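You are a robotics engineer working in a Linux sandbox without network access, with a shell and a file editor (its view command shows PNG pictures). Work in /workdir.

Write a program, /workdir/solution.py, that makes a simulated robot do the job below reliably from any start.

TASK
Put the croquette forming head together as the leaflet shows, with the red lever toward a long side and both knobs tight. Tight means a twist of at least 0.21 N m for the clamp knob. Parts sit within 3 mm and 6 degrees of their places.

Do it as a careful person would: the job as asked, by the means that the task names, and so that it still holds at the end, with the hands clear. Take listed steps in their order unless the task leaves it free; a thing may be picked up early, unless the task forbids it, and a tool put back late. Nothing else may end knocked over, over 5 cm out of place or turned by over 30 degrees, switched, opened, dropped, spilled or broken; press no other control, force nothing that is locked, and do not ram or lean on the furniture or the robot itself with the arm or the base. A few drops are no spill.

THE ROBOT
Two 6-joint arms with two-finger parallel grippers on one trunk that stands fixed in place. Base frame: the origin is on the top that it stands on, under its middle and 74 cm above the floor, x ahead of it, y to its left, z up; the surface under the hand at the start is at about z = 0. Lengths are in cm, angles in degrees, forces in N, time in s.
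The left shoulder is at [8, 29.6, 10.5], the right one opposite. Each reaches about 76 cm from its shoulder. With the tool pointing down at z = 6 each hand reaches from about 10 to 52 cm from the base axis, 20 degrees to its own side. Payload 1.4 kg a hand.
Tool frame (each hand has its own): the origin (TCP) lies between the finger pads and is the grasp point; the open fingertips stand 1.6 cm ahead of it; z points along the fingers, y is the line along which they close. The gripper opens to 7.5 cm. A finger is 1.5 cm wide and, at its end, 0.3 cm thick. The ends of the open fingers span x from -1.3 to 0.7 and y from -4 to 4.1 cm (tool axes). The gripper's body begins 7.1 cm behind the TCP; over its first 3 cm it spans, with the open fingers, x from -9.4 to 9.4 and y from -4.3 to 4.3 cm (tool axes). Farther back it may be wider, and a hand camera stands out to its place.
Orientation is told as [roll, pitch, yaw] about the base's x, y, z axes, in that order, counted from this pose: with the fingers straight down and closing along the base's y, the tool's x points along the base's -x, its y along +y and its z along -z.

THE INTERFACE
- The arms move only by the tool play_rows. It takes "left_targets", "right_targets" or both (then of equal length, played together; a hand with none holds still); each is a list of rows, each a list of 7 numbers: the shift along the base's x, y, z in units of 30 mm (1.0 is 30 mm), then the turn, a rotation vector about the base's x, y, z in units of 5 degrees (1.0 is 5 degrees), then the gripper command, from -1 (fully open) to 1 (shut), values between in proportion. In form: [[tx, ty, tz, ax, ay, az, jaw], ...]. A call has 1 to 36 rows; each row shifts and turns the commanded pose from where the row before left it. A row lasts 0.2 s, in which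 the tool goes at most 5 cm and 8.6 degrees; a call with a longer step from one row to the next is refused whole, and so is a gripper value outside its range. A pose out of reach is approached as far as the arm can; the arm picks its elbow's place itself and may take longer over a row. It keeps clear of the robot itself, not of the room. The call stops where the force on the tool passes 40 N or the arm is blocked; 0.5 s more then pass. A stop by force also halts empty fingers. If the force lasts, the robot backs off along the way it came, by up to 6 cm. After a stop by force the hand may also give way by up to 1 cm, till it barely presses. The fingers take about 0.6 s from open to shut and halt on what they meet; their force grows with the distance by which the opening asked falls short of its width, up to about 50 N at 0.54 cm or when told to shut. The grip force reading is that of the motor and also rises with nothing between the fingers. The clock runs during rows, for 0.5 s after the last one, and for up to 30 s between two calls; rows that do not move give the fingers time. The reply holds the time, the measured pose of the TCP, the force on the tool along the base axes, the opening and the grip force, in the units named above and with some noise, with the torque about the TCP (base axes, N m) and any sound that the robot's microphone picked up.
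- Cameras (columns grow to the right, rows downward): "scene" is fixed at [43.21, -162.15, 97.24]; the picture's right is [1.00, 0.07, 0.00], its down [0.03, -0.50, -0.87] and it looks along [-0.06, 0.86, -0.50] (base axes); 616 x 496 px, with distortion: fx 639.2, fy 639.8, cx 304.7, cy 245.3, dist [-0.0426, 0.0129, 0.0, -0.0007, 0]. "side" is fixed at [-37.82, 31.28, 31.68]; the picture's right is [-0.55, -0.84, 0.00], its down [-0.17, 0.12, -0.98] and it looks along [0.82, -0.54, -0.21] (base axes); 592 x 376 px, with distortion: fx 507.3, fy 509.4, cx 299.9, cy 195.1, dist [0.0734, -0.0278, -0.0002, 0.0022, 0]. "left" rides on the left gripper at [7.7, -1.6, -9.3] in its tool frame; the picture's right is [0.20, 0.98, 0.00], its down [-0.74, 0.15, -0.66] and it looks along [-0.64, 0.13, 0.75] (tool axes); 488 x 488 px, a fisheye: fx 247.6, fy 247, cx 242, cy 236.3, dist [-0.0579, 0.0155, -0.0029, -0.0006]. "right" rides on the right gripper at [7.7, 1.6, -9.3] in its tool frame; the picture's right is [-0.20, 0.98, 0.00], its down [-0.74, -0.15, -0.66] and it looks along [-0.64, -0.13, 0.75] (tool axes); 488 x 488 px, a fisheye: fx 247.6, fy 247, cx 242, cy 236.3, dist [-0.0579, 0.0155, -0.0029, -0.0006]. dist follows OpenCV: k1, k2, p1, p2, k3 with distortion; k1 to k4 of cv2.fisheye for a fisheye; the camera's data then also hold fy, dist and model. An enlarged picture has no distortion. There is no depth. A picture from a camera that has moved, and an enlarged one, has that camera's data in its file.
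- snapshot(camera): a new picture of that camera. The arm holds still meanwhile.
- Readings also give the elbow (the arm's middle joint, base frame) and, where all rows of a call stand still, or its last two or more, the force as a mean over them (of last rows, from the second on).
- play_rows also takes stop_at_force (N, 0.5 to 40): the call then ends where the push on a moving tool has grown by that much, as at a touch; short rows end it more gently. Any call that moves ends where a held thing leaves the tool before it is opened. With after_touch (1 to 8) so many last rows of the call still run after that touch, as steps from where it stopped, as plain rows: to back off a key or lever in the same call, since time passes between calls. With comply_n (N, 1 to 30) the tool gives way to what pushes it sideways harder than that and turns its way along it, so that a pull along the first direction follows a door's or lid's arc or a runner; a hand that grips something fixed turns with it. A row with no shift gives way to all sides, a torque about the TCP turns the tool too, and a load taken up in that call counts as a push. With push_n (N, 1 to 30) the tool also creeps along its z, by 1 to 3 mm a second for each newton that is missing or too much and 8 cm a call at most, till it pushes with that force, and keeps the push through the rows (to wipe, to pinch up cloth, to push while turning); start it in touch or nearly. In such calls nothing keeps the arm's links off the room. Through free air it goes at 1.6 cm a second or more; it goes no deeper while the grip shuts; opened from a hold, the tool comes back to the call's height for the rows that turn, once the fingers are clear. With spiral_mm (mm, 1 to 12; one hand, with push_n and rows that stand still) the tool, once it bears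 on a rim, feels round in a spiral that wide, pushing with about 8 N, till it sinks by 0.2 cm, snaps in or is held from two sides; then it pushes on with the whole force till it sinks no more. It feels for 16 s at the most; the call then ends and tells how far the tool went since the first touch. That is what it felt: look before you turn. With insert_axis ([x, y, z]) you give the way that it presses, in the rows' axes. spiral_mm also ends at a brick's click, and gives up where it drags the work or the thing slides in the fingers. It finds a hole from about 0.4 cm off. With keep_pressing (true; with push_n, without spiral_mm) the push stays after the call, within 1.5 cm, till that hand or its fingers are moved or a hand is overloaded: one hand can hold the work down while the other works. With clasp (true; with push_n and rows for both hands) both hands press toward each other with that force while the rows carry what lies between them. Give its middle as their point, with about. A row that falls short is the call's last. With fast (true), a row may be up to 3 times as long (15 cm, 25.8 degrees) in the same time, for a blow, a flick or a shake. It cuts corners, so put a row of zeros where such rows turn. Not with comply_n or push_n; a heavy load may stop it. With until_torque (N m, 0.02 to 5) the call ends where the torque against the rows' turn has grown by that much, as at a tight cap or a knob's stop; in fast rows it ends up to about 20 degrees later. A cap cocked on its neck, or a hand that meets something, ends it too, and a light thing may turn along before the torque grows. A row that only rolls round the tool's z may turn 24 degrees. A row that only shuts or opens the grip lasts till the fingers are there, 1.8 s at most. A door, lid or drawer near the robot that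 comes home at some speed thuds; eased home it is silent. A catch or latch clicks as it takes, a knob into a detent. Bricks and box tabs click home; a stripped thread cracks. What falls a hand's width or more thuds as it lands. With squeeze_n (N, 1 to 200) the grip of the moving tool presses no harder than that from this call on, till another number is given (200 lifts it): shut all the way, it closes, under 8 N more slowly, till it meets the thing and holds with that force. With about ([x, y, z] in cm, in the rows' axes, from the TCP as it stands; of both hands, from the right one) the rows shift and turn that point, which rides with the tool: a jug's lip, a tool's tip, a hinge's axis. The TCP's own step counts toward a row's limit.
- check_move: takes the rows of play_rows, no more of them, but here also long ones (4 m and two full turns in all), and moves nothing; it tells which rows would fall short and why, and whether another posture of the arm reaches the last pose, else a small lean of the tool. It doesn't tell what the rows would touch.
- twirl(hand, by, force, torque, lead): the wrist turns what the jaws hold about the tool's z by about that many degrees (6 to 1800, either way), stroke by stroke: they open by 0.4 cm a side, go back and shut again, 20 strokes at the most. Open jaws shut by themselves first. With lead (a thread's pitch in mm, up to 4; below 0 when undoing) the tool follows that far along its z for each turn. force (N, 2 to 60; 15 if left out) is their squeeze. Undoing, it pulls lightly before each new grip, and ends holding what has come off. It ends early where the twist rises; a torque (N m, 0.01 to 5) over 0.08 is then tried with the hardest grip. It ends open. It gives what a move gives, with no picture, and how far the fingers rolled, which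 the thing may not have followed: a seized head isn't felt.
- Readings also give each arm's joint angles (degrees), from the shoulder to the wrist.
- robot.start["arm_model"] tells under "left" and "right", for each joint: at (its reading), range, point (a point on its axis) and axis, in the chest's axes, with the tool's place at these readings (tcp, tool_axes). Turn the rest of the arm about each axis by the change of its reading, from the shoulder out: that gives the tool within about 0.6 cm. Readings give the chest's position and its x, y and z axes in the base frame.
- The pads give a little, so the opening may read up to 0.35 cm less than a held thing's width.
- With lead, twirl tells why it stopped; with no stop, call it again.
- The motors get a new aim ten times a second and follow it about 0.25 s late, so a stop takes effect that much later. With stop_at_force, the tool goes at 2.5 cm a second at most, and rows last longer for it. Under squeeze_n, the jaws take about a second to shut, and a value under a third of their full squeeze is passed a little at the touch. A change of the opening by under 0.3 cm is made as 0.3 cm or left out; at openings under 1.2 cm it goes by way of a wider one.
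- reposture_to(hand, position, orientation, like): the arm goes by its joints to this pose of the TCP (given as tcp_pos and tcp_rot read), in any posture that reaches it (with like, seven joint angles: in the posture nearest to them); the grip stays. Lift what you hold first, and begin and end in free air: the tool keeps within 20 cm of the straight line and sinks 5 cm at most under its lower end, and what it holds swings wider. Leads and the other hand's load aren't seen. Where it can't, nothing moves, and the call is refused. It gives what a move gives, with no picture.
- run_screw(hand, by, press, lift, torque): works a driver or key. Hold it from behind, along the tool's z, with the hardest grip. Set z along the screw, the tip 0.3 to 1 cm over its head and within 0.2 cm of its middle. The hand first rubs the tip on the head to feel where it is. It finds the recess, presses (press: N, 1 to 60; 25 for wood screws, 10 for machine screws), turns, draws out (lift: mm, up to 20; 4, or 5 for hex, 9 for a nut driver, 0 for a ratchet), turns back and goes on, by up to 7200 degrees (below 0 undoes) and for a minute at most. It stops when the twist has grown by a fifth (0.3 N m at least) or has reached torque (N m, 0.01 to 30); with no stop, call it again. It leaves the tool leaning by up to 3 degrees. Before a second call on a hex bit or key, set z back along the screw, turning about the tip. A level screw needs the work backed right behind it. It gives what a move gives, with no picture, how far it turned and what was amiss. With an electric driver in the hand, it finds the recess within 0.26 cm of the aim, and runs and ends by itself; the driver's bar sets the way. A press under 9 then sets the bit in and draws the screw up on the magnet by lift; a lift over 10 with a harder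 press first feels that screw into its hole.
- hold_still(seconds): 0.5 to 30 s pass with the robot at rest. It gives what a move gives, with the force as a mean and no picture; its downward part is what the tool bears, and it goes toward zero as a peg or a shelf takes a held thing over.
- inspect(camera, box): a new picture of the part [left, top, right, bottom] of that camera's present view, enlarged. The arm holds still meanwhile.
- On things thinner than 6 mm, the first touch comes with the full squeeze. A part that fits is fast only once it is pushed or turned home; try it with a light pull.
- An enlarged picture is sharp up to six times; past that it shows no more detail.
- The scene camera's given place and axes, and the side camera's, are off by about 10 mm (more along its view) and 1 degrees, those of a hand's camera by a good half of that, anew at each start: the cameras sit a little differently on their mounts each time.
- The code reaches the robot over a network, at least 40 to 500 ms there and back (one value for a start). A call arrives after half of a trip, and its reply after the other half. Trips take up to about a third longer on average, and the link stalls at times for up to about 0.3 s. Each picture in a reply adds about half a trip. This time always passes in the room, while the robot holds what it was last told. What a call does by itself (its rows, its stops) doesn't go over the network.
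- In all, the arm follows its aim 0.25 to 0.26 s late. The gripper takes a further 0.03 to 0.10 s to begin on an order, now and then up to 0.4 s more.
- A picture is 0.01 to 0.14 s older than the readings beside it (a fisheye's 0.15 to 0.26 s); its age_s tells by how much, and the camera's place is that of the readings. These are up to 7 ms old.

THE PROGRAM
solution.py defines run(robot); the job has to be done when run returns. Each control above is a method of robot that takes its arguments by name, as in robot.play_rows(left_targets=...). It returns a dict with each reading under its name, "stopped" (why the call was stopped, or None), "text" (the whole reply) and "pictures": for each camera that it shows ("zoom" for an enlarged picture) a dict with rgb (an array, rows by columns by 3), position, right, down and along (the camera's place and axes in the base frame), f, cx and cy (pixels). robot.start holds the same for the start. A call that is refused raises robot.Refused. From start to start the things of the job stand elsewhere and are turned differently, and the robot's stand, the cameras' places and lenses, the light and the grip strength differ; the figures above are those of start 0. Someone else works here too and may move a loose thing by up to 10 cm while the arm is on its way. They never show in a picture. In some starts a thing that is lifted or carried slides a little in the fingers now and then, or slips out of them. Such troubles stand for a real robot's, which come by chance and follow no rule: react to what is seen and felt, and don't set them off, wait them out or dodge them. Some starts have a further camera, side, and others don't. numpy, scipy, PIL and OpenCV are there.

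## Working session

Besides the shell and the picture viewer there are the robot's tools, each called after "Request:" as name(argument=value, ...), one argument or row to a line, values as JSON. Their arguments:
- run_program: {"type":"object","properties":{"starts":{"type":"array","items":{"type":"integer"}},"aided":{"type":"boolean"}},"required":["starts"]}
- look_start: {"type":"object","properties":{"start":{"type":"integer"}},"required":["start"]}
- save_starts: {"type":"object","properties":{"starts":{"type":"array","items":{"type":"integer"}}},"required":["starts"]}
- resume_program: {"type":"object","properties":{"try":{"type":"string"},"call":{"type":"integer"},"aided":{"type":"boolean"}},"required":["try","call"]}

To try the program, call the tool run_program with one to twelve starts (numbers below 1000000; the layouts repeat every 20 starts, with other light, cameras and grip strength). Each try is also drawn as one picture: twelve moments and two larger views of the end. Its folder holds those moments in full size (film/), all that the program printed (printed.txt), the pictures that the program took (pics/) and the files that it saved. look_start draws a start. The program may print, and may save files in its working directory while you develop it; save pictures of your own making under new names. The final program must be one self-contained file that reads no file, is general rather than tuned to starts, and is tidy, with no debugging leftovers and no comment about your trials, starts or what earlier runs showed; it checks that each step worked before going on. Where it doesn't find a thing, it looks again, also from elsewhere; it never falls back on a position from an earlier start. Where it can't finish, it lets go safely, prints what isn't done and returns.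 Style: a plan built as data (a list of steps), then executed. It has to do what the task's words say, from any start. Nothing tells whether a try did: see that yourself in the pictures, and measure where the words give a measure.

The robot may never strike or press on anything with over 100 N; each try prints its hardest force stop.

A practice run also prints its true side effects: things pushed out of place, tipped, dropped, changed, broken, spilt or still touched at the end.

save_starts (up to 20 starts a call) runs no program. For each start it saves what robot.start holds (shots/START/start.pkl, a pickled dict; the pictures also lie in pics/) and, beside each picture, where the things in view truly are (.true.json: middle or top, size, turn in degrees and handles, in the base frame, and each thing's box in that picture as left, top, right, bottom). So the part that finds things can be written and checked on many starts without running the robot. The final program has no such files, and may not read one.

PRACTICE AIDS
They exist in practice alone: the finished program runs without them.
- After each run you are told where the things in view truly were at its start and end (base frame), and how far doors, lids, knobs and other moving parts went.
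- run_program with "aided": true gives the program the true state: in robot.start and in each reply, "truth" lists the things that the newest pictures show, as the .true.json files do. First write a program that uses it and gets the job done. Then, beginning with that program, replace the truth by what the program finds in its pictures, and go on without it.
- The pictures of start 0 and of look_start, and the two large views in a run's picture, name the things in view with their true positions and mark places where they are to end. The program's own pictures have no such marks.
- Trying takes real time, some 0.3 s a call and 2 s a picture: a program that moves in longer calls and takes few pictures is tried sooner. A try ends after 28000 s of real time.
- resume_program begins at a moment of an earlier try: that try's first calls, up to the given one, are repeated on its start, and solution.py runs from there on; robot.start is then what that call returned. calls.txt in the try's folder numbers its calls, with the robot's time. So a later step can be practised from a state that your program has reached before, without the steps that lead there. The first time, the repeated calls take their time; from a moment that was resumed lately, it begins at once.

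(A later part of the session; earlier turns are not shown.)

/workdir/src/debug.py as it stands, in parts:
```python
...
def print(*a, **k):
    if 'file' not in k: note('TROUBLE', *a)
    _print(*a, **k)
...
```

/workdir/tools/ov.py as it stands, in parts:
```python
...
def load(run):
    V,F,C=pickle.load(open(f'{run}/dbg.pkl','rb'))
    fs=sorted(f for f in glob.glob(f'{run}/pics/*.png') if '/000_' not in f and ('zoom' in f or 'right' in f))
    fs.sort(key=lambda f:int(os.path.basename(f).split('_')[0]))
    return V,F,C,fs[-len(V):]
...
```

```bash
cd /workdir; grep -n -B8 -A3 "fell short" runs/037_start38/log.txt | cut -c1-330 | head -40; for r in 21 29 37 35 38; do echo == $r; grep -E "SNATCH|TROUBLE|ASKEW|SETDOWN|DROPPED|RAKE|ONSEAT" runs/037_start$r/log.txt | cut -c1-170 | head -30; done; grep -h FORCE runs/037_*/log.txt | head
```

```text
293- 433 1225   check
294- 434 1227    fit v163 plate share 0.65 n 700 [ 0.08  0.01  0.14  0.22 -0.27  0.09]
295- 434 1227    fit v163 jaw share 0.72 n 290 [ 0.07  0.04 -0.02  0.18 -0.29 -0.29]
296- 434 1227 STEP 4 jaw 5 on its pin 
297- 434 1227   pick jaw cost 0.5 az/r [61.06 12.93] q [ 48. -25. 146.  62.  87.  51.] lean 0
298- 438 1235    fit v165 jaw share 0.77 n 440 [-0.03  0.18  0.22 -0.3   0.7  -0.14]
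299- 439 1237 TEXT ["right hand out of reach, approached as far as the arm can: row 3 (row 3: the arm would meet the robot's body; short by 0.5 cm and 0.0 degrees)"]
300- 439 1237   FORGET jaw [ 12.28 -18.5    0.22]
301: 439 1237 TROUBLE jaw 5 on its pin: the arm stopped (it fell short)
302- 439 1237 STEP 4 jaw 5 on its pin AGAIN
303- 444 1246 REPLATE [-0.05 -0.06  0.    0.    0.   -0.14]
304- 444 1246    fit v166 jaw share 0.24 n 243 [-0.03 -0.78 -0.15 -0.03  0.07 -6.64]
== 21
 282  953 DROPPED sleeve at [ 37.1  -14.96  11.86] plate [ 43.1  -20.26]
 283  954 TROUBLE second sleeve on its stud: dropped
 289  964 ONSEAT [array([2.  , 0.76])] ['sleeve']
 317 1022 DROPPED bridge at [ 42.79 -23.41  12.31] plate [ 43.01 -20.15]
 318 1024 TROUBLE bridge on the studs: dropped
 324 1037 ONSEAT [array([2.  , 0.19])] ['bridge']
 330 1052 TROUBLE bridge on the studs: the hand cannot get at the bridge
 334 1062 ONSEAT [array([2. , 0.2])] ['bridge']
 340 1083 TROUBLE bridge on the studs: the hand cannot get at the bridge
 344 1094 ONSEAT [array([2.  , 0.23])] ['bridge']
 374 1208 ASKEW bridge near [ 41.46 -32.83   0.  ] 8 views -> [ 41.4 -33.    0.8] up [0.13 0.27 0.95] tilt 18 minz -0.07
 374 1209   SNATCH open 3.0 roll 0 width 1.25 z [ 0.16 -0.46 -0.88] y [ 0.57  0.76 -0.3 ] q [  3.  18. 107.  48. 118.  32.]
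 385 1250   SNATCHED w 1.41 [ 41.4 -33.2   1. ] up [0.14 0.29 0.95] tilt 19 minz 0.08 [-0.    0.07  0.09 -0.21 -0.2   0.13] [0.1 0.5 0.9]
 388 1257   SETDOWN bridge [30.6  1.5 -0. ] up [0. 0. 1.] tilt 0 minz 0.00
 420 1344 DROPPED bridge at [ 39.79 -10.96  11.95] plate [ 43.07 -20.22]
 421 1345 TROUBLE bridge on the studs: dropped
 427 1358 ONSEAT [array([2.  , 0.22])] ['bridge']
 445 1403 TROUBLE bridge on the studs: the arm stopped (stopped in row 5 (right hand): the held thing left the tool; the commanded pose is now the measured one)
 451 1417 ONSEAT [array([2.  , 0.23])] ['bridge']
 487 1554 TROUBLE The forming head is put together.
 487 1554 TROUBLE calls 487 time 1554 cpu 119 MB 474
== 29
 270  868 DROPPED sleeve at [36.23 -8.35 11.31] plate [ 43.04 -12.4 ]
 271  869 TROUBLE second sleeve on its stud: dropped
 277  879 ONSEAT [array([2.  , 0.73])] ['sleeve']
 305  932 DROPPED bridge at [ 42.73 -12.44  12.17] plate [ 42.93 -12.31]
 306  933 TROUBLE bridge on the studs: dropped
 312  942 ONSEAT [array([2.  , 0.26])] ['bridge']
 360 1075 ASKEW bridge near [ 42.83 -12.47  10.14] 8 views -> [ 40.  -15.5   4.2] up [-0.25 -0.29  0.92] tilt 23 minz 3.14
 360 1076   SNATCH open 7.2 roll 0 width 5.5 z [ 0.25  0.29 -0.92] y [0.57 0.72 0.38] q [ 11.  11. 112.  41.  76.  51.]
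 371 1120   SNATCHED w 5.54 [ 40.1 -15.6   4.2] up [-0.25 -0.27  0.93] tilt 22 minz 3.17 [-0.11 -0.    0.02 -0.21 -0.01  0.01] [ 0.8 -0.4  0.5]
 374 1128   SETDOWN bridge [23.2 -7.9 -0. ] up [0. 0. 1.] tilt 0 minz 0.00
 404 1212 DROPPED bridge at [ 42.87 -12.47  10.05] plate [ 43.09 -12.57]
 405 1213 TROUBLE bridge on the studs: dropped
 411 1223 ONSEAT [array([2.  , 0.78])] ['bridge']
 425 1256 TROUBLE The forming head is put together.
 425 1256 TROUBLE calls 425 time 1256 cpu 111 MB 493
== 37
 198  636   SETDOWN ring [30.6  1.5  0. ] up [0. 0. 1.] tilt 0 minz -0.00
 293  947 DROPPED sleeve at [ 35.81 -17.5   11.68] plate [ 41.12 -23.57]
 294  948 TROUBLE second sleeve on its stud: dropped
 300  956 ONSEAT [array([2.  , 0.31])] ['sleeve']
 350 1089 ASKEW sleeve near [ 36.1  -17.48   9.98] 8 views -> [ 27.1 -24.5   1.9] up [-0.64 -0.76  0.06] tilt 86 minz 0.95
 350 1090   SNATCH open 3.5 roll 0 width 1.8 z [ 0.41  0.6  -0.68] y [-0.76  0.65  0.11] q [-13. -26. 153.  28.  44. -56.]
 361 1120   SNATCHED w 1.64 [ 26.9 -24.7   2.1] up [-0.64 -0.77  0.01] tilt 90 minz 1.16 [-0.17 -0.18  0.06  0.2  -0.64 -0.52] [-0.4  0.6  2.9]
 364 1132   SETDOWN sleeve [23.2 -7.9  1.7] up [-0.25  0.04  0.97] tilt 15 minz 0.00
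 421 1374 DROPPED bridge at [ 40.96 -23.52  10.1 ] plate [ 41.13 -23.43]
 422 1375 TROUBLE bridge on the studs: dropped
 428 1388 ONSEAT [array([2.  , 0.34])] ['bridge']
 476 1533 ASKEW bridge near [ 40.97 -23.57   8.35] 8 views -> [ 41.3 -23.7   7.3] up [0. 0. 1.] tilt 0 minz 7.34
 476 1533   SNATCH open 7.2 roll 0 width 5.5 z [ 0.11 -0.14 -0.98] y [ 0.79  0.62 -0.  ] q [ 9. 19. 89. 64. 96. 54.]
 487 1573   SNATCHED w 5.53 [ 41.3 -23.8   7.3] up [0.01 0.02 1.  ] tilt 1 minz 7.26 [ 0.06 -0.04 -0.14 -0.1  -0.07 -0.01] [-1.8  0.1  0.6]
 490 1579   SETDOWN bridge [23.2 -7.9 -0. ] up [0. 0. 1.] tilt 0 minz 0.00
 522 1644 DROPPED bridge at [ 38.68 -19.69  11.94] plate [ 41.01 -23.39]
 523 1645 TROUBLE bridge on the studs: dropped
 529 1655 ONSEAT [array([2.  , 0.25])] ['bridge']
 561 1727 TROUBLE The forming head is put together.
 561 1727 TROUBLE calls 561 time 1727 cpu 151 MB 506
== 35
  89  378 DROPPED jaw at [ 34.7  -24.55  10.8 ] plate [ 43.26 -24.7 ]
  90  378 TROUBLE jaw 2 on its pin: dropped
  96  386 ONSEAT [array([2.  , 0.18])] ['jaw']
 164  538 DROPPED jaw at [ 25.49 -23.57  12.18] plate [ 43.27 -24.66]
 165  539 TROUBLE jaw 4 on its pin: dropped
 171  547 ONSEAT [array([1.98, 0.17])] ['jaw']
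 217  663 ASKEW jaw near [ 25.57 -25.55   9.71] 6 views -> False
 233  722 ASKEW jaw near [ 43.21 -24.51   0.  ] 8 views -> [ 31.8 -25.5   2.7] up [ 0.24  0.51 -0.83] tilt 146 minz 0.02
 233  724   SNATCH open 3.1 roll -18 width 1.4 z [ 0.3  -0.65 -0.69] y [ 0.15  0.75 -0.64] q [ 38.  17. 116.  60. 133.  43.]
 244  755   SNATCHED w 1.34 [ 31.6 -25.5   2.9] up [ 0.23  0.49 -0.84] tilt 147 minz 0.30 [ 0.21 -0.88  0.04  2.11  0.2  -1.58] [-0.3  1.   2.4]
 247  762   SETDOWN jaw [16.5 -4.   1.6] up [-0.61  0.43  0.67] tilt 48 minz 0.00
 336  979   SETDOWN jaw [ 33.5 -10.    0. ] up [-0. -0.  1.] tilt 0 minz 0.02
 360 1029 DROPPED jaw at [ 35.88 -12.45  10.91] plate [ 43.17 -24.56]
 361 1030 TROUBLE jaw 6 on its pin: dropped
 367 1040 ONSEAT [array([2.  , 0.22])] ['jaw']
 419 1170 DROPPED ring at [ 47.37 -31.46  12.07] plate [ 43.17 -24.59]
 420 1171 TROUBLE drive ring over the pegs: dropped
 426 1181 ONSEAT [array([2. , 0.4]), array([2.  , 0.38])] ['ring']
 453 1242 DROPPED ring at [ 42.26 -27.75  12.01] plate [ 43.21 -24.5 ]
 454 1243 TROUBLE drive ring over the pegs: dropped
 460 1253 ONSEAT [array([2.  , 0.45]), array([2.  , 0.39])] ['ring']
 508 1393 ASKEW ring near [ 43.15 -24.38  10.12] 8 views -> [ 53.2 -29.9   3.8] up [ 0.69 -0.01  0.72] tilt 44 minz -0.05
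 508 1396   SNATCH open 3.5 roll 0 width 1.8 z [ 0.41 -0.24 -0.88] y [ 0.2   0.96 -0.17] q [ 13.  47.  61.  49. 108.  16.]
 519 1443   SNATCHED w 1.73 [ 53.  -29.9   4.1] up [ 0.68 -0.02  0.73] tilt 43 minz 0.30 [-0.1   0.    0.19  0.35 -0.31 -0.06] [-3.8 -0.6  0.3]
 523 1455   SETDOWN ring [36.7 -4.3  2.8] up [0.48 0.13 0.87] tilt 30 minz 0.00
 578 1603 TROUBLE The forming head is put together.
 578 1603 TROUBLE calls 578 time 1603 cpu 170 MB 510
== 38
  91  374 DROPPED jaw at [ 37.61 -24.38  11.84] plate [ 40.39 -22.8 ]
  92  375 TROUBLE jaw 2 on its pin: dropped
  98  385 ONSEAT [array([2.  , 0.18])] ['jaw']
 148  512 ASKEW jaw near [ 37.14 -24.47   8.56] 8 views -> [ 32.8 -25.5   2.3] up [-0.78 -0.62  0.  ] tilt 90 minz 0.08
 148  513   SNATCH open 2.9 roll 0 width 1.2 z [ 0.57  0.52 -0.64] y [-0.62  0.78  0.08] q [-15. -23. 154.  19.  47. -45.]
 159  541   SNATCHED w 1.04 [ 32.9 -25.5   2.4] up [-0.77 -0.63 -0.01] tilt 90 minz 0.19 [ 0.11  0.04  0.03 -0.19 -0.05  0.23] [ 0.3 -0.2  0.3]
 162  546   SETDOWN jaw [ 28.7 -13.5  -0. ] up [0. 0. 1.] tilt 0 minz 0.00
 244  727 DROPPED jaw at [ 41.72 -18.35  10.86] plate [ 40.46 -23.05]
 245  728 TROUBLE jaw 4 on its pin: dropped
 251  737 ONSEAT [array([2.  , 0.13])] ['jaw']
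 299  855 ASKEW jaw near [ 42.19 -18.71   7.8 ] 8 views -> [ 44.2 -11.    2.7] up [ 0.45  0.41 -0.79] tilt 142 minz 0.24
 299  857   SNATCH open 6.0 roll 0 width 4.34 z [ 0.3  -0.25 -0.92] y [-0.89  0.28 -0.36] q [ 40.  41.  76.  61. 109. -37.]
 310  890   SNATCHED w 4.18 [ 44.3 -10.9   2.6] up [ 0.38  0.4  -0.83] tilt 146 minz 0.18 [ 0.02 -0.06  0.03  0.29 -0.17  0.16] [-1.3 -0.1  1.2]
 313  896   SETDOWN jaw [16.5 -4.   3. ] up [ 0. -0. -1.] tilt 180 minz 0.00
 371 1046 ASKEW jaw near [16.52 -4.04  0.  ] 6 views -> [16.  -2.8  2.8] up [ 0.09 -0.54 -0.84] tilt 147 minz 0.33
 371 1048   SNATCH open 3.1 roll 0 width 1.4 z [-0.29  0.79 -0.54] y [-0.09  0.54  0.84] q [ 32.   2. 145.  17.  32.  21.]
 382 1080   SNATCHED w 1.33 [16.2 -2.6  2.6] up [ 0.12 -0.54 -0.83] tilt 146 minz 0.18 [ 0.08  0.03  0.08 -0.31 -0.02  0.03] [ 0.6 -1.1 -0.1]
 385 1088   SETDOWN jaw [38.4 -6.5  1.1] up [0.5  0.   0.87] tilt 30 minz 0.00
 439 1237 TROUBLE jaw 5 on its pin: the arm stopped (it fell short)
 444 1247 ONSEAT [array([2.  , 0.23])] ['jaw']
 502 1399 DROPPED jaw at [ 37.14 -18.84  13.69] plate [ 40.54 -22.81]
 503 1400 TROUBLE jaw 6 on its pin: dropped
 509 1410 ONSEAT [array([2.  , 0.19])] ['jaw']
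 563 1534   SETDOWN ring [30.5 -6.4  0. ] up [-0.  0.  1.] tilt 0 minz -0.00
 587 1588 DROPPED ring at [ 39.52 -26.04  12.07] plate [ 40.59 -22.88]
 588 1589 TROUBLE drive ring over the pegs: dropped
 594 1598 ONSEAT [array([2.  , 0.36]), array([2.  , 0.34])] ['ring']
 644 1726 ASKEW ring near [ 40.59 -22.89  10.33] 8 views -> [ 45.2 -16.8   2.6] up [0.33 0.3  0.89] tilt 27 minz 0.06
 644 1730   SNATCH open 5.9 roll 0 width 4.2 z [ 0.17  0.16 -0.97] y [-0.68  0.73  0.  ] q [ 14.  34.  79.  57.  80. -33.]
 655 1760   SNATCHED w 4.36 [ 45.3 -16.7   2.7] up [0.33 0.3  0.9 ] tilt 26 minz 0.22 [-0.06  0.09  0.28 -0.04 -0.49 -0.16] [-0.4 -0.2 -0.3]
```

```bash
cd /workdir; grep -A8 "  RAKE \[" runs/037_start31/log.txt runs/037_start25/log.txt | cut -c1-220; python3 - <<'E'
import pickle
for r,a,b in (('31',477,489),('25',605,619)):
    V,F,C=pickle.load(open(f'/workdir/runs/037_start{r}/dbg.pkl','rb'))
    for i,c in enumerate(C):
        if a<=i<b: print(i,c[0],c[2].get('right_grip_width'),c[2].get('right_tcp_pos'),c[2].get('right_tcp_rot'),c[2].get('right_force'))
E
ls runs/037_start31 | grep case; ls runs/037_start31/film
```

```text
runs/037_start31/log.txt: 477 1531   RAKE [32.8 -9.5  2.6] up [0.31 0.95 0.01] tilt 89 minz 1.67
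runs/037_start31/log.txt- 480 1544    settle [-0.11 -0.07  0.01 -0.3  -0.09  0.14] [-0.2 -0.8  1.3] q [ 38.  -4. 124.  28.  90.   1.] cmd-q [ 0.2  0.6 -0.6  0.1 -0.1  0.3]
runs/037_start31/log.txt- 486 1569    touched [ 32.02 -10.05   5.27] [ 32.08 -10.04   4.98] [-1.7 -1.2  2.2]
runs/037_start31/log.txt- 488 1581   RAKED
runs/037_start31/log.txt- 488 1581   FORGET sleeve [32.84 -9.46  2.57]
runs/037_start31/log.txt- 488 1581 SEARCH [32.84 -9.46  2.57]
runs/037_start31/log.txt- 523 1659   part sleeve [ 56.69 -54.42] 45 0.0
runs/037_start31/log.txt- 523 1659 SEARCHED []
runs/037_start31/log.txt- 523 1659 JAWCHECK
--
runs/037_start25/log.txt: 605 1730   RAKE [ 44.1 -11.    2. ] up [-0.43 -0.62  0.66] tilt 49 minz -0.01
runs/037_start25/log.txt- 608 1744    settle [ 0.02  0.12  0.14 -0.03 -0.38 -0.08] [-0.2  0.6  0.1] q [27. 29. 81. 54. 89.  0.] cmd-q [-0.3 -0.1  0.8 -0.7 -0.2 -0.3]
runs/037_start25/log.txt- 616 1788    touched [ 44.39 -10.66   4.21] [ 43.63 -11.18   3.84] [-0.3  0.6 -0.1]
runs/037_start25/log.txt- 618 1800   RAKED
runs/037_start25/log.txt- 618 1800   FORGET tube [ 44.08 -11.03   1.99]
runs/037_start25/log.txt- 618 1800 SEARCH [ 44.08 -11.03   1.99]
runs/037_start25/log.txt- 653 1891 SEARCHED ['tube']
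runs/037_start25/log.txt- 669 1938 ASKEW tube near [ 44.08 -11.03   1.99] 8 views -> [ 44.1 -11.6   1.9] up [-0.38 -0.66  0.65] tilt 50 minz -0.05
runs/037_start25/log.txt- 669 1938      cand 0.61 7.0 1 [ 44.1 -11.6   1.9] up [-0.38 -0.66  0.65] tilt 50 minz -0.05
477 play_rows 0.6 [37.25, -13.54, 15.3] [-5.3, -15.2, 47.3] [0.6, 0.5, -0.1]
478 play_rows 0.0 [32.32, -9.7, 8.05] [0.6, -31.5, 36.2] [-0.1, -0.2, 0.5]
479 play_rows 0.0 [32.31, -9.67, 6.65] [0.6, -31.4, 36.2] [-0.2, -0.8, 1.3]
480 play_rows 0.0 [32.26, -9.72, 6.27] [0.6, -31.4, 36.2] [0.1, -0.2, 0.7]
481 play_rows 0.0 [32.34, -9.69, 5.96] [0.6, -31.5, 36.2] [-1.3, -0.5, 0.1]
482 play_rows 0.0 [32.29, -9.72, 5.51] [0.6, -31.5, 36.2] [1.0, 0.1, 1.2]
483 play_rows 0.0 [32.29, -9.68, 5.41] [0.6, -31.5, 36.2] [0.3, 0.2, 2.6]
484 play_rows 0.0 [32.31, -9.7, 5.38] [0.6, -31.9, 36.2] [-1.1, 0.1, 5.6]
485 play_rows 0.0 [32.29, -9.66, 5.41] [0.6, -31.9, 36.3] [-1.7, -1.2, 2.2]
486 play_rows 0.0 [28.8, -8.72, 4.47] [0.7, -30.9, 36.3] [1.2, -0.5, -0.1]
487 play_rows 0.0 [28.79, -8.77, 7.89] [0.7, -30.9, 36.2] [0.3, 0.3, -0.5]
488 play_rows 0.0 [28.78, -8.78, 9.07] [0.7, -31.1, 36.2] [1.7, 0.1, -0.9]
605 play_rows 0.6 [41.22, -11.77, 17.19] [-4.4, -15.2, 47.0] [-1.8, -1.7, -0.4]
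606 play_rows 0.0 [43.9, -10.77, 7.54] [0.9, -15.8, 26.9] [0.4, 0.0, 1.2]
607 play_rows 0.0 [43.61, -10.76, 6.11] [1.0, -15.7, 26.3] [-0.2, 0.6, 0.1]
608 play_rows 0.0 [43.71, -10.77, 5.9] [1.0, -15.9, 26.2] [0.0, 0.2, 0.0]
609 play_rows 0.0 [43.69, -10.62, 5.47] [1.0, -16.1, 26.4] [3.2, 0.1, 0.8]
610 play_rows 0.0 [43.88, -10.59, 5.3] [1.0, -16.5, 26.3] [-0.3, 0.5, 1.5]
611 play_rows 0.0 [43.96, -10.54, 5.02] [1.0, -16.7, 26.3] [-0.1, 0.8, 0.5]
612 play_rows 0.0 [43.99, -10.51, 4.5] [1.1, -16.8, 26.3] [0.6, -0.4, 1.3]
613 play_rows 0.0 [44.29, -10.31, 4.17] [1.1, -17.5, 26.3] [-3.6, -2.3, 0.8]
614 play_rows 0.0 [44.38, -10.23, 4.02] [1.1, -18.0, 26.3] [0.8, 0.2, 0.8]
615 play_rows 0.0 [44.35, -10.29, 4.09] [1.1, -17.8, 26.3] [-0.3, 0.6, -0.1]
616 play_rows 0.0 [47.14, -10.71, 3.4] [0.7, -16.0, 26.2] [-2.0, 0.1, -0.4]
617 play_rows 0.0 [47.26, -10.74, 6.6] [0.7, -15.5, 26.2] [-0.6, 0.5, -0.7]
618 play_rows 0.0 [47.3, -10.82, 9.08] [0.7, -15.7, 26.2] [-5.3, -2.0, -1.4]
case461.pkl
case477.pkl
00_0s.png
01_47s.png
02_85s.png
03_176s.png
04_247s.png
05_349s.png
06_444s.png
07_616s.png
08_853s.png
09_1113s.png
10_1236s.png
11_1436s.png
```

```bash
cd /workdir && wc -l src/*.py && cat build.sh && cat src/scout.py src/sprawl.py
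```

```text
   331 src/arm.py
   141 src/bench.py
    20 src/cfg.py
   129 src/debug.py
    31 src/drop.py
    23 src/exp1.py
    13 src/exp10.py
    18 src/exp2.py
    13 src/exp3.py
    33 src/exp4.py
    15 src/exp5.py
     9 src/exp6.py
    23 src/exp7.py
    36 src/exp8.py
    22 src/exp9.py
    30 src/exp_common.py
   187 src/find.py
   212 src/grasp.py
   175 src/hand.py
   335 src/job.py
   399 src/job_old.py
   165 src/kin.py
   125 src/kin_old.py
    10 src/log.py
    19 src/main_dev.py
    30 src/plan.py
   118 src/scout.py
   183 src/see.py
   301 src/shapes.py
   243 src/sprawl.py
  3389 total
#!/bin/bash
cd /workdir/src
cat kin.py shapes.py see.py find.py arm.py bench.py grasp.py plan.py scout.py hand.py sprawl.py job.py "$@" > ../solution.py
python3 -m py_compile ../solution.py
python3 /workdir/tools/names.py


# ---------------------------------------------------------------- getting to know the table

# Stations about the arm's base are (azimuth, radius, height, lean); those round a point are (lean, side lean, spin).
FINGER_LOOKS = [(6.0, (15, 24, 13, -20)), (4.0, (-20, 24, 13, -15))]
NEAR_LOOKS = [(-20, 24, 13, -15), (15, 24, 13, -15), (48, 24, 13, -15), (74, 24, 13, -15),
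              (68, 36, 12, 0), (42, 36, 12, 0), (15, 36, 12, 0), (-15, 36, 12, 0)]
FAR_LOOKS = [(-28, 45, 12, 10), (-8, 51, 12, 20), (8, 54, 13, 25), (22, 50, 13, 20), (46, 46, 12, 10), (70, 45, 12, 10)]
CIRCLE_LOOKS = [(0, 0, 0), (30, 0, 0), (10, 20, -90), (10, 20, -50),
                (10, -20, 90), (10, -20, 50), (-15, 0, 0), (15, 0, 20)]
LOOKING_OPENING = 0.6
# The support that a part needs from the pictures while there are more to take, and once there are none.
CERTAIN, LIKELY = 0.54, 0.43


class Scout:
    """Looks over the table with the empty hand and keeps the map up to date."""

    def __init__(self, arm, bench):
        self.arm, self.bench, self.rounds = arm, bench, 0

    def go(self, T, opening=LOOKING_OPENING):
        self.arm.travel(self.arm.within_reach(T), self.bench.skyline(), opening)

    def looks(self, stations):
        """Pictures from those stations that can be reached; each new round of looking shifts them a little."""
        views, shift = [], (0, 6, -6)[self.rounds % 3]
        for azimuth, radius, height, lean in stations:
            with suppress(Unreachable, Halted):
                self.go(self.arm.station(azimuth + shift, radius, height, lean, spin=3 * shift))
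                views.append(self.arm.look())
        return views

    def circle(self, centre, distance):
        """Take the hand round a point of the table at that distance; yields at every place that it gets to."""
        azimuth, _ = self.arm.polar(centre)
        for lean, side, spin in CIRCLE_LOOKS:
            tipped = pose(about_z(azimuth) @ turn([np.radians(side), 0, 0]), centre * (1, 1, 0))
            with suppress(Unreachable, Halted):
                self.go(backed(tipped @ tool_pose((0, 0, 2), 0, lean) @ pose(about_z(-spin)), distance))
                yield

    def sight_fingers(self):
        """Where the fingers are as seen from their camera."""
        arm, fits, given = self.arm, [], inv(self.arm.given_mount)
        grid = lattice((1.2, 0.15), (1.2, 0.15), (1.2, 0.3), None, None, None)
        for opening, station in FINGER_LOOKS:
            self.go(arm.station(*station), opening)
            view = arm.look((124, 170, 364, 410))
            view.hidden, bodies = [], [(finger_outline(view.opening), np.eye(4))]
            start, _ = best_shift(view, bodies, given, grid, blur=4)
            fits.append(fit_edges(view, bodies, start, [0.6, 0.6, 0.6, 0.01, 0.01, 0.01], reach=14, prior=given))
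        return [fit for fit in fits if fit.share > 0.55]

    def calibrate(self, views, fingers, plate):
        """Look at the plate from many sides to learn the arm's errors; gives the plate's pose."""
        arm, bodies = self.arm, [(SHAPES["plate"], np.eye(4))]
        views = views + [arm.look_at(apply(plate, SHAPES["plate"].points)) for _ in self.circle(plate[:3, 3], 10.5)]
        for span in (2.4, 0.6):
            sightings, grid = [], lattice((span, 0.3), (span, 0.3), None, None, None, (span / 25, 0.03))
            for view in views:
                X, _ = best_shift(view, bodies, inv(arm.place_camera(view).T) @ plate, grid, blur=4)
                rough = fit_edges(view, bodies, X, UNCALIBRATED, reach=16)
                fit = fit_edges(view, bodies, rough.X, UNCALIBRATED, reach=6)
                if fit.share > 0.48 and fit.count >= 500:
                    sightings.append((view.joints, fit))
            if len(sightings) < 4:
                raise Trouble("the base plate could not be measured")
            plate = arm.calibrate(sightings, fingers, plate)
        return plate

    def survey(self):
        """Calibrate the arm and draw the first map."""
        arm, bench = self.arm, self.bench
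        try:
            fingers = self.sight_fingers()
            views = self.looks(NEAR_LOOKS)
            plate = spot_plate(views)
            if plate is None:
                raise Trouble("the base plate was not found")
            bench.add("plate", self.calibrate(views, fingers, plate))
            views = [arm.place_camera(view) for view in views]
            bench.fixtures.append((SHAPES["leaflet"], find_leaflet(views, arm.chain.base)))
            bench.detect(views + self.looks(FAR_LOOKS), LIKELY, fallen_too=False)
        finally:
            self.rounds += 1

    def search(self, point):
        """Look the table over around a point, and farther off for as long as parts are missing."""
        arm, bench = self.arm, self.bench
        azimuth, radius = arm.polar(point)
        radius = np.clip(radius, 20, 52)
        lean = np.interp(radius, (20, 36, 52), (-15, 0, 25))
        near = [(azimuth + np.degrees(side / radius), min(radius + out, 54), 11, lean)
                for side, out in ((0, 4), (9, -3), (-9, -3))]
        self.rounds += 1
        seen = []
        for stations in (near, NEAR_LOOKS[:4], NEAR_LOOKS[4:], FAR_LOOKS):
            views = self.looks(stations)
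            bench.review(views)
            seen += views
            bench.detect(seen, LIKELY if stations is FAR_LOOKS else CERTAIN, fallen_too=True)
            if not bench.missing():
                return

    def find_plate_again(self):
        """Look for the plate around its last place, and farther off if it is not there; gives the pictures."""
        bench = self.bench
        azimuth, radius = self.arm.polar(bench.plate.middle())
        for stations in ([(azimuth + side, radius - 2, 13, 5) for side in (-10, 10)], NEAR_LOOKS):
            views = self.looks(stations)
            T = spot_plate(views, [bench.plate.T], [(p.shape, p.seat) for p in bench.fitted()])
            if T is not None:
                reversed_ends = abs(wrap(yaw_of(T) - yaw_of(bench.plate.T))) > 90
                bench.put_plate(T @ flat(0, 0, 180 * reversed_ends))
                return views
        raise Trouble("the base plate was not found")


# ---------------------------------------------------------------- parts that have come down askew or on the work

# By how many degrees a part may be tilted, and in what steps its turns are tried.
SPRAWLS = {kind: (180, 18) for kind in FACES} | {"ring": (77, 11), "bridge": (63, 9)}
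ASKEW = np.array([0.6, 0.6, 0.6, 0.12, 0.12, 0.15])
# centre and axis: where and along which line the pads meet the part (its frame); cost: how infirm that hold is.
Pinch = namedtuple("Pinch", "centre axis width cost")


def pinch_across(centre, heading, width, cost=0.0):
    return Pinch(centre, (*polar(1, heading), 0), width, cost)


def pinches_round(centre, width, cost=0.0):
    return [pinch_across(centre, heading, width, cost) for heading in range(0, 180, 15)]


def pinches_by_faces(places, thickness):
    return [Pinch((x, y, thickness / 2), UP, thickness, 0.5) for x, y in places]


PINCHES = {
    "jaw": pinches_round(PEG + 2.2 * UP, 1.2) + pinches_round(PEG + 2.6 * UP, 1.2, 1.0)
    + [pinch_across((3.42, 1.79, 0.7), 60, 4.34, 1.5), pinch_across((4.15, 0.4, 0.7), -60, 5.32, 2.0)]
    + pinches_by_faces([(1.35, 1.1), (4.5, -0.9), (3.9, 2.6)], JAW_TOP),
    "ring": [pinch_across((*polar(3.54, a), 0.5), a, 4.2) for a in range(-45, 226, 15)]
    + pinches_round((0, -LEVER, 1.8), 1.8, 2.0)
    + pinches_by_faces([polar(4.2, a) for a in range(-60, 241, 15)], RING_TOP),
    "bridge": [pinch_across((x, 0, 0.7), 90, 5.5 - 0.22 * abs(x), 0.7 * abs(x)) for x in (0, 2.5, -2.5)]
    + [pinch_across((0, y, 0.7), 90, 1.25, 1.5) for y in (2.17, -2.17)]
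    + pinches_by_faces([(0, 1.8), (0, -1.8), (3, 0), (-3, 0), (7, 0), (-7, 0)], BRIDGE_TOP),
} | {kind: pinches_round(heights[0] * UP, GRIPS[kind].width) + [Pinch(middle_of(kind), UP, FACES[kind], 1.0)]
     for kind, heights in SIDE_HEIGHTS.items()}
# Where room is short, the fingers open less wide (cm beyond the part's width) or come in tipped (degrees).
SQUEEZES = list(product((PICK_GAP, 0.9), (0, 18, -18)))
# hand: the tool's pose in the part's frame before the fingers shut; hold: the part's pose in the tool's afterwards.
Snatch = namedtuple("Snatch", "grip opening hand hold")


def spread_tips(steepest, step):
    """Turns that tip the upright by up to steepest degrees, evenly spread at about that step."""
    counts = {tilt: max(1, round(360 * np.sin(np.radians(tilt)) / step)) for tilt in range(0, steepest + 1, step)}
    return [turn([*polar(np.radians(tilt), 360 * k / n), 0]) for tilt, n in counts.items() for k in range(n)]


def strange_edges(view, bench):
    """Per direction, those edges in the picture that the map does not account for."""
    field, eye = view.directions(5), inv(view.T)
    uv, normal, _ = Edges(view, bench.bodies(), eye, most=5000).seen(eye)
    known, (column, row) = np.zeros_like(field), np.round(uv).astype(int).T
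    for beside in (-1, 0, 1):
        known[(direction_index(normal) + beside) % 8, row, column] = 1
    return (field - field.mean(0, np.float32)) * [1 - cv2.dilate(layer, np.ones((11, 11))) for layer in known]


def is_resting(relief, kind, T, slack=0.0):
    """Whether the part neither floats nor sinks into the table."""
    points = apply(T, SHAPES[kind].points)
    return points[:, 2].min() > -0.5 - slack and relief.clearance(points, 0.75) < 0.8 + slack


class EdgeCloud:
    """How well some pictures agree on a strange edge, for each direction and each cell of the space over the table."""

    CELL, HALF, HEIGHT = 0.5, 19.0, 13.0
    DIRECTIONS = np.array([R[:, 2] for R in spread_tips(80, 26)])

    def __init__(self, views, centre, bench):
        across = np.arange(-self.HALF, self.HALF, self.CELL)
        z, y, x = np.meshgrid(np.arange(0, self.HEIGHT, self.CELL), across, across, indexing="ij")
        self.places = np.stack([centre[0] + x, centre[1] + y, z], -1)
        P, (leaflet, stand) = self.places.reshape(-1, 3), bench.fixtures[1]
        table = ConvexHull(np.vstack(bench.used)).equations
        total, count = np.zeros((len(self.DIRECTIONS), len(P)), np.float32), np.full(len(P), 2, np.float32)
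        for view in views:
            eye, lens = inv(view.T), view.T[:3, 3]
            behind = P + (P - lens) * P[:, 2:] / (lens[2] - P[:, 2:])
            shown = np.nonzero((behind[:, :2] @ table[:, :2].T + table[:, 2]).max(1) < 3.0)[0]
            shown = shown[view.clear(apply(eye, P[shown]), 0.3)]
            shown = shown[~leaflet.blocks(apply(inv(stand), behind[shown]), apply(inv(stand), lens), 0.5)]
            uv, *beside = (view.project(apply(eye, P[shown] + d)) for d in np.eye(4, 3, -1) / 10)
            column, row = np.round(uv).astype(int).T
            edges = strange_edges(view, bench)[:, row, column]
            for layer, along in zip(total, np.tensordot(self.DIRECTIONS, beside - uv, 1)):
                layer[shown] += edges[(direction_index(along) + 4) % 8, np.arange(len(shown))]
            count[shown] += 1
        self.relief = bench.relief()
        free = self.relief.under(P, 0.25) <= np.maximum(P[:, 2] - 0.3, 0)
        self.layers = (free * (total.clip(0) / count) ** 2 / 255).reshape(-1, *z.shape).astype(np.uint16)

    def matches(self, kind, most):
        """The likeliest poses of a part, however it lies."""
        shape, (steepest, step), found = SHAPES[kind], SPRAWLS[kind], []
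        for tip, yaw in product(spread_tips(steepest, step), range(0, PERIODS.get(kind, 1), step)):
            R = tip @ about_z(yaw)
            points, tangents = (a[::3] for a in shape.edges(100 * R[2]))
            shown = np.nonzero(~shape.blocks(points, 100 * R[2], -0.15))[0]
            pick = shown[np.linspace(0, len(shown) - 1, 80).astype(int)]
            points, tangents = points[pick] - middle_of(kind), tangents[pick]
            cells = np.round(points @ R.T / self.CELL).astype(int)[:, ::-1]
            first = -cells.min(0)
            size = np.minimum(self.layers.shape[1:] - np.ptp(cells, axis=0), (15, 999, 999))
            if size[0] > 0:
                total = np.zeros(size, np.uint16)
                for k, (z, y, x) in zip(np.abs(tangents @ R.T @ self.DIRECTIONS.T).argmax(1), cells + first):
                    total += self.layers[k, z:z + size[0], y:y + size[1], x:x + size[2]]
                middle = self.places[tuple(first + np.unravel_index(total.argmax(), size))]
                found.append((int(total.max()), pose(R, middle - R @ middle_of(kind))))
        chosen = []
        for _, T in sorted(found, key=lambda f: -f[0]):
            if len(chosen) < most and is_resting(self.relief, kind, T, 0.6):
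                if all(np.abs(apply(T - U, shape.points)).max() > 2.0 for U in chosen):
                    chosen.append(T)
        return chosen


def fit_askew(views, kind, T, others, spread=ASKEW):
    """Refine a rough pose in several pictures, one after the other."""
    middle = pose(p=middle_of(kind))
    for reach in (10, 5):
        doubt = np.diag(spread ** 2)
        for view in views:
            eye = inv(view.T)
            fit = fit_edges(view, [(SHAPES[kind], inv(middle))], eye @ T @ middle, doubt,
                            [(shape, eye @ B) for shape, B in others], reach)
            T = view.T @ fit.X @ inv(middle)
            doubt = np.linalg.inv(np.linalg.inv(doubt) + fit.info) + np.diag((spread / 4) ** 2)
    return T


def find_askew(views, bench, kind, centre):
    """The pose of such a part near the centre, or None if the pictures do not show one."""
    cloud, found = EdgeCloud(views, centre, bench), []
    for rough in cloud.matches(kind, 20):
        T = fit_askew(views, kind, rough, bench.bodies())
        if is_resting(cloud.relief, kind, T):
            seen = bench.evidence(views, kind, T)
            found.append((seen.share * seen.weight / (seen.weight + 0.3) - 0.03 * bench.strikes(kind, T), T))
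    support, T = max(found, key=lambda f: f[0], default=(0, None))
    return T if support > CERTAIN else None


def best_snatch(arm, bench, part):
    """The easiest way to go in along the fingers and pinch the part, so that it can be laid down right side up."""
    best, least, around, everything = None, np.inf, bench.relief(part), bench.relief()
    for (spare, roll), pinch, sign, swing in product(SQUEEZES, PINCHES[part.kind], (1, -1), range(0, 360, 10)):
        y = sign * np.array(pinch.axis, float)
        z = turn(np.radians(swing) * y) @ (UP if abs(y[2]) < 0.5 else (1, 0, 0))
        pads = pose(np.array([cross(y, z), y, z]).T, pinch.centre)
        square, G = (pads @ pose(turn(np.radians([tip, 0, 0]))) @ pose(p=0.5 * UP - GRIP_POINT) for tip in (0, roll))
        T, opening = part.T @ G, pinch.width + spare
        cost = pinch.cost + np.interp(z[2], (-0.95, -0.7, 0, 0.35, 1), (0, 0.5, 2, 6, 9))
        cost += 2.5 * (PICK_GAP - spare) + 0.25 * abs(roll)
        if T[2, 2] > -0.2 or cost >= least or arm.margin(backed(T, 4)) < 1.5:
            continue
        cost += awkwardness(arm, around, T, opening, 3.0, 0.5) + 2 * has_failed(bench, T)
        points = hand_points(round(opening, 1))
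        if cost < least and everything.clearance(apply(backed(T, 7), points), 0.5) > 0:
            cost += sum(extra for room, extra in ((0.1, np.inf), (0.4, 1.0))
                        if part.shape.blocks(apply(G, points), apply(G, -1000 * UP), room).any())
            if cost < least:
                best, least = Snatch(GRIPS[part.kind]._replace(width=pinch.width), opening, G, inv(square)), cost
    return best


def best_rake(arm, bench, part):
    """Where the shut fingertips can bear on a part from above, and the pull that gets it farthest into the open."""
    around, points, (azimuth, _) = bench.relief(part), part.points()[::5], arm.polar(part.middle())
    pull = min((np.r_[polar(3.5, heading), 0] for heading in range(0, 360, 15)), key=lambda pull: sum(
        (around.under(points + share * pull, 1.0) - points[:, 2]).clip(0).sum() for share in (0.3, 0.6, 1.0)))
    spots = apply(part.T, np.unique([pinch.centre for pinch in PINCHES[part.kind]], axis=0)) + 0.4 * UP
    hands = [tool_pose(spot, azimuth + yaw, lean) @ pose(p=-GRIP_POINT)
             for spot, yaw, lean in product(spots, range(-90, 91, 15), (0, 15, 30, -15))]
    costs = [sum(awkwardness(arm, around, pose(p=way) @ T, 0.0, 3.5) for way in (0 * pull, pull)) for T in hands]
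    if min(costs) == np.inf:
        raise Trouble(f"the hand cannot get at the {part.kind}")
    return hands[int(np.argmin(costs))], pull


class Rescuer:
    """Finds a missing part however it lies, and lays it on the table again."""

    def __init__(self, hand, scout):
        self.hand, self.scout, self.arm, self.bench = hand, scout, hand.arm, hand.bench

    def close_on(self, part, snatch):
        arm, bench = self.arm, self.bench
        self.hand.reach(backed(part.T @ snatch.hand, 7.0), snatch.opening)
        for distance in (7.0, 4.0, 3.5):
            arm.settle(arm.within_reach(backed(part.T @ snatch.hand, distance)))
            views = [arm.look_at(part.points())]
            part.T = fit_askew(views, part.kind, part.T, bench.bodies(part), ASKEW / 2)
            seen = bench.evidence(views, part.kind, part.T, part)
            if seen.weight > 0.5 and seen.share < 0.4:
                raise Trouble(f"the {part.kind} is not where it was")
        T = part.T @ snatch.hand
        bench.bad_grasps.append(T)
        arm.move(T, 0.4)
        arm.move(pose(p=(T - arm.tool())[:3, 3].clip(-0.5, 0.5)) @ T, 0.3)
        arm.grip(0.0)
        if not self.hand.has(snatch.grip):
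            arm.grip(snatch.opening)
            arm.move(backed(T, 5.0))
            raise Trouble(f"the fingers missed the {part.kind}")
        self.hand.note_held(part, snatch.grip, snatch.hold)

    def rake_out(self, part):
        arm, (T, pull) = self.arm, best_rake(self.arm, self.bench, part)
        self.hand.reach(raised(T, 3.5), 0.0)
        arm.settle(raised(T, 2.2), 0.6)
        arm.touch_down(3.6)
        arm.move(pose(p=pull - 0.3 * UP) @ arm.goal(), 0.3)
        arm.lift(3.5)

    def rescue(self, kind, centre):
        """Move such a part from near the centre into the open; tells whether there was one."""
        arm, bench = self.arm, self.bench
        views = [arm.look() for _ in self.scout.circle(centre, 14.0)]
        T = find_askew(views, bench, kind, centre)
        if T is None:
            return False
        part = bench.add(kind, T)
        try:
            snatch = best_snatch(arm, bench, part)
            if snatch:
                self.close_on(part, snatch)
                arm.lift(max(2.0, 1.0 - bench.relief(part).clearance(part.points(), 1.0)))
                self.hand.free()
            else:
                self.rake_out(part)
        finally:
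            bench.forget(part)
        self.scout.search(part.middle())
        return True

    def bring_back(self, kind):
        """Look where such a part was last seen and at the work; turning it over can take more than one go."""
        for _ in range(3):
            places = [part for part in self.bench.struck if part.kind == kind][-1:] + [self.bench.plate]
            if kind not in self.bench.missing() or not any(self.rescue(kind, place.middle()) for place in places):
                return
```

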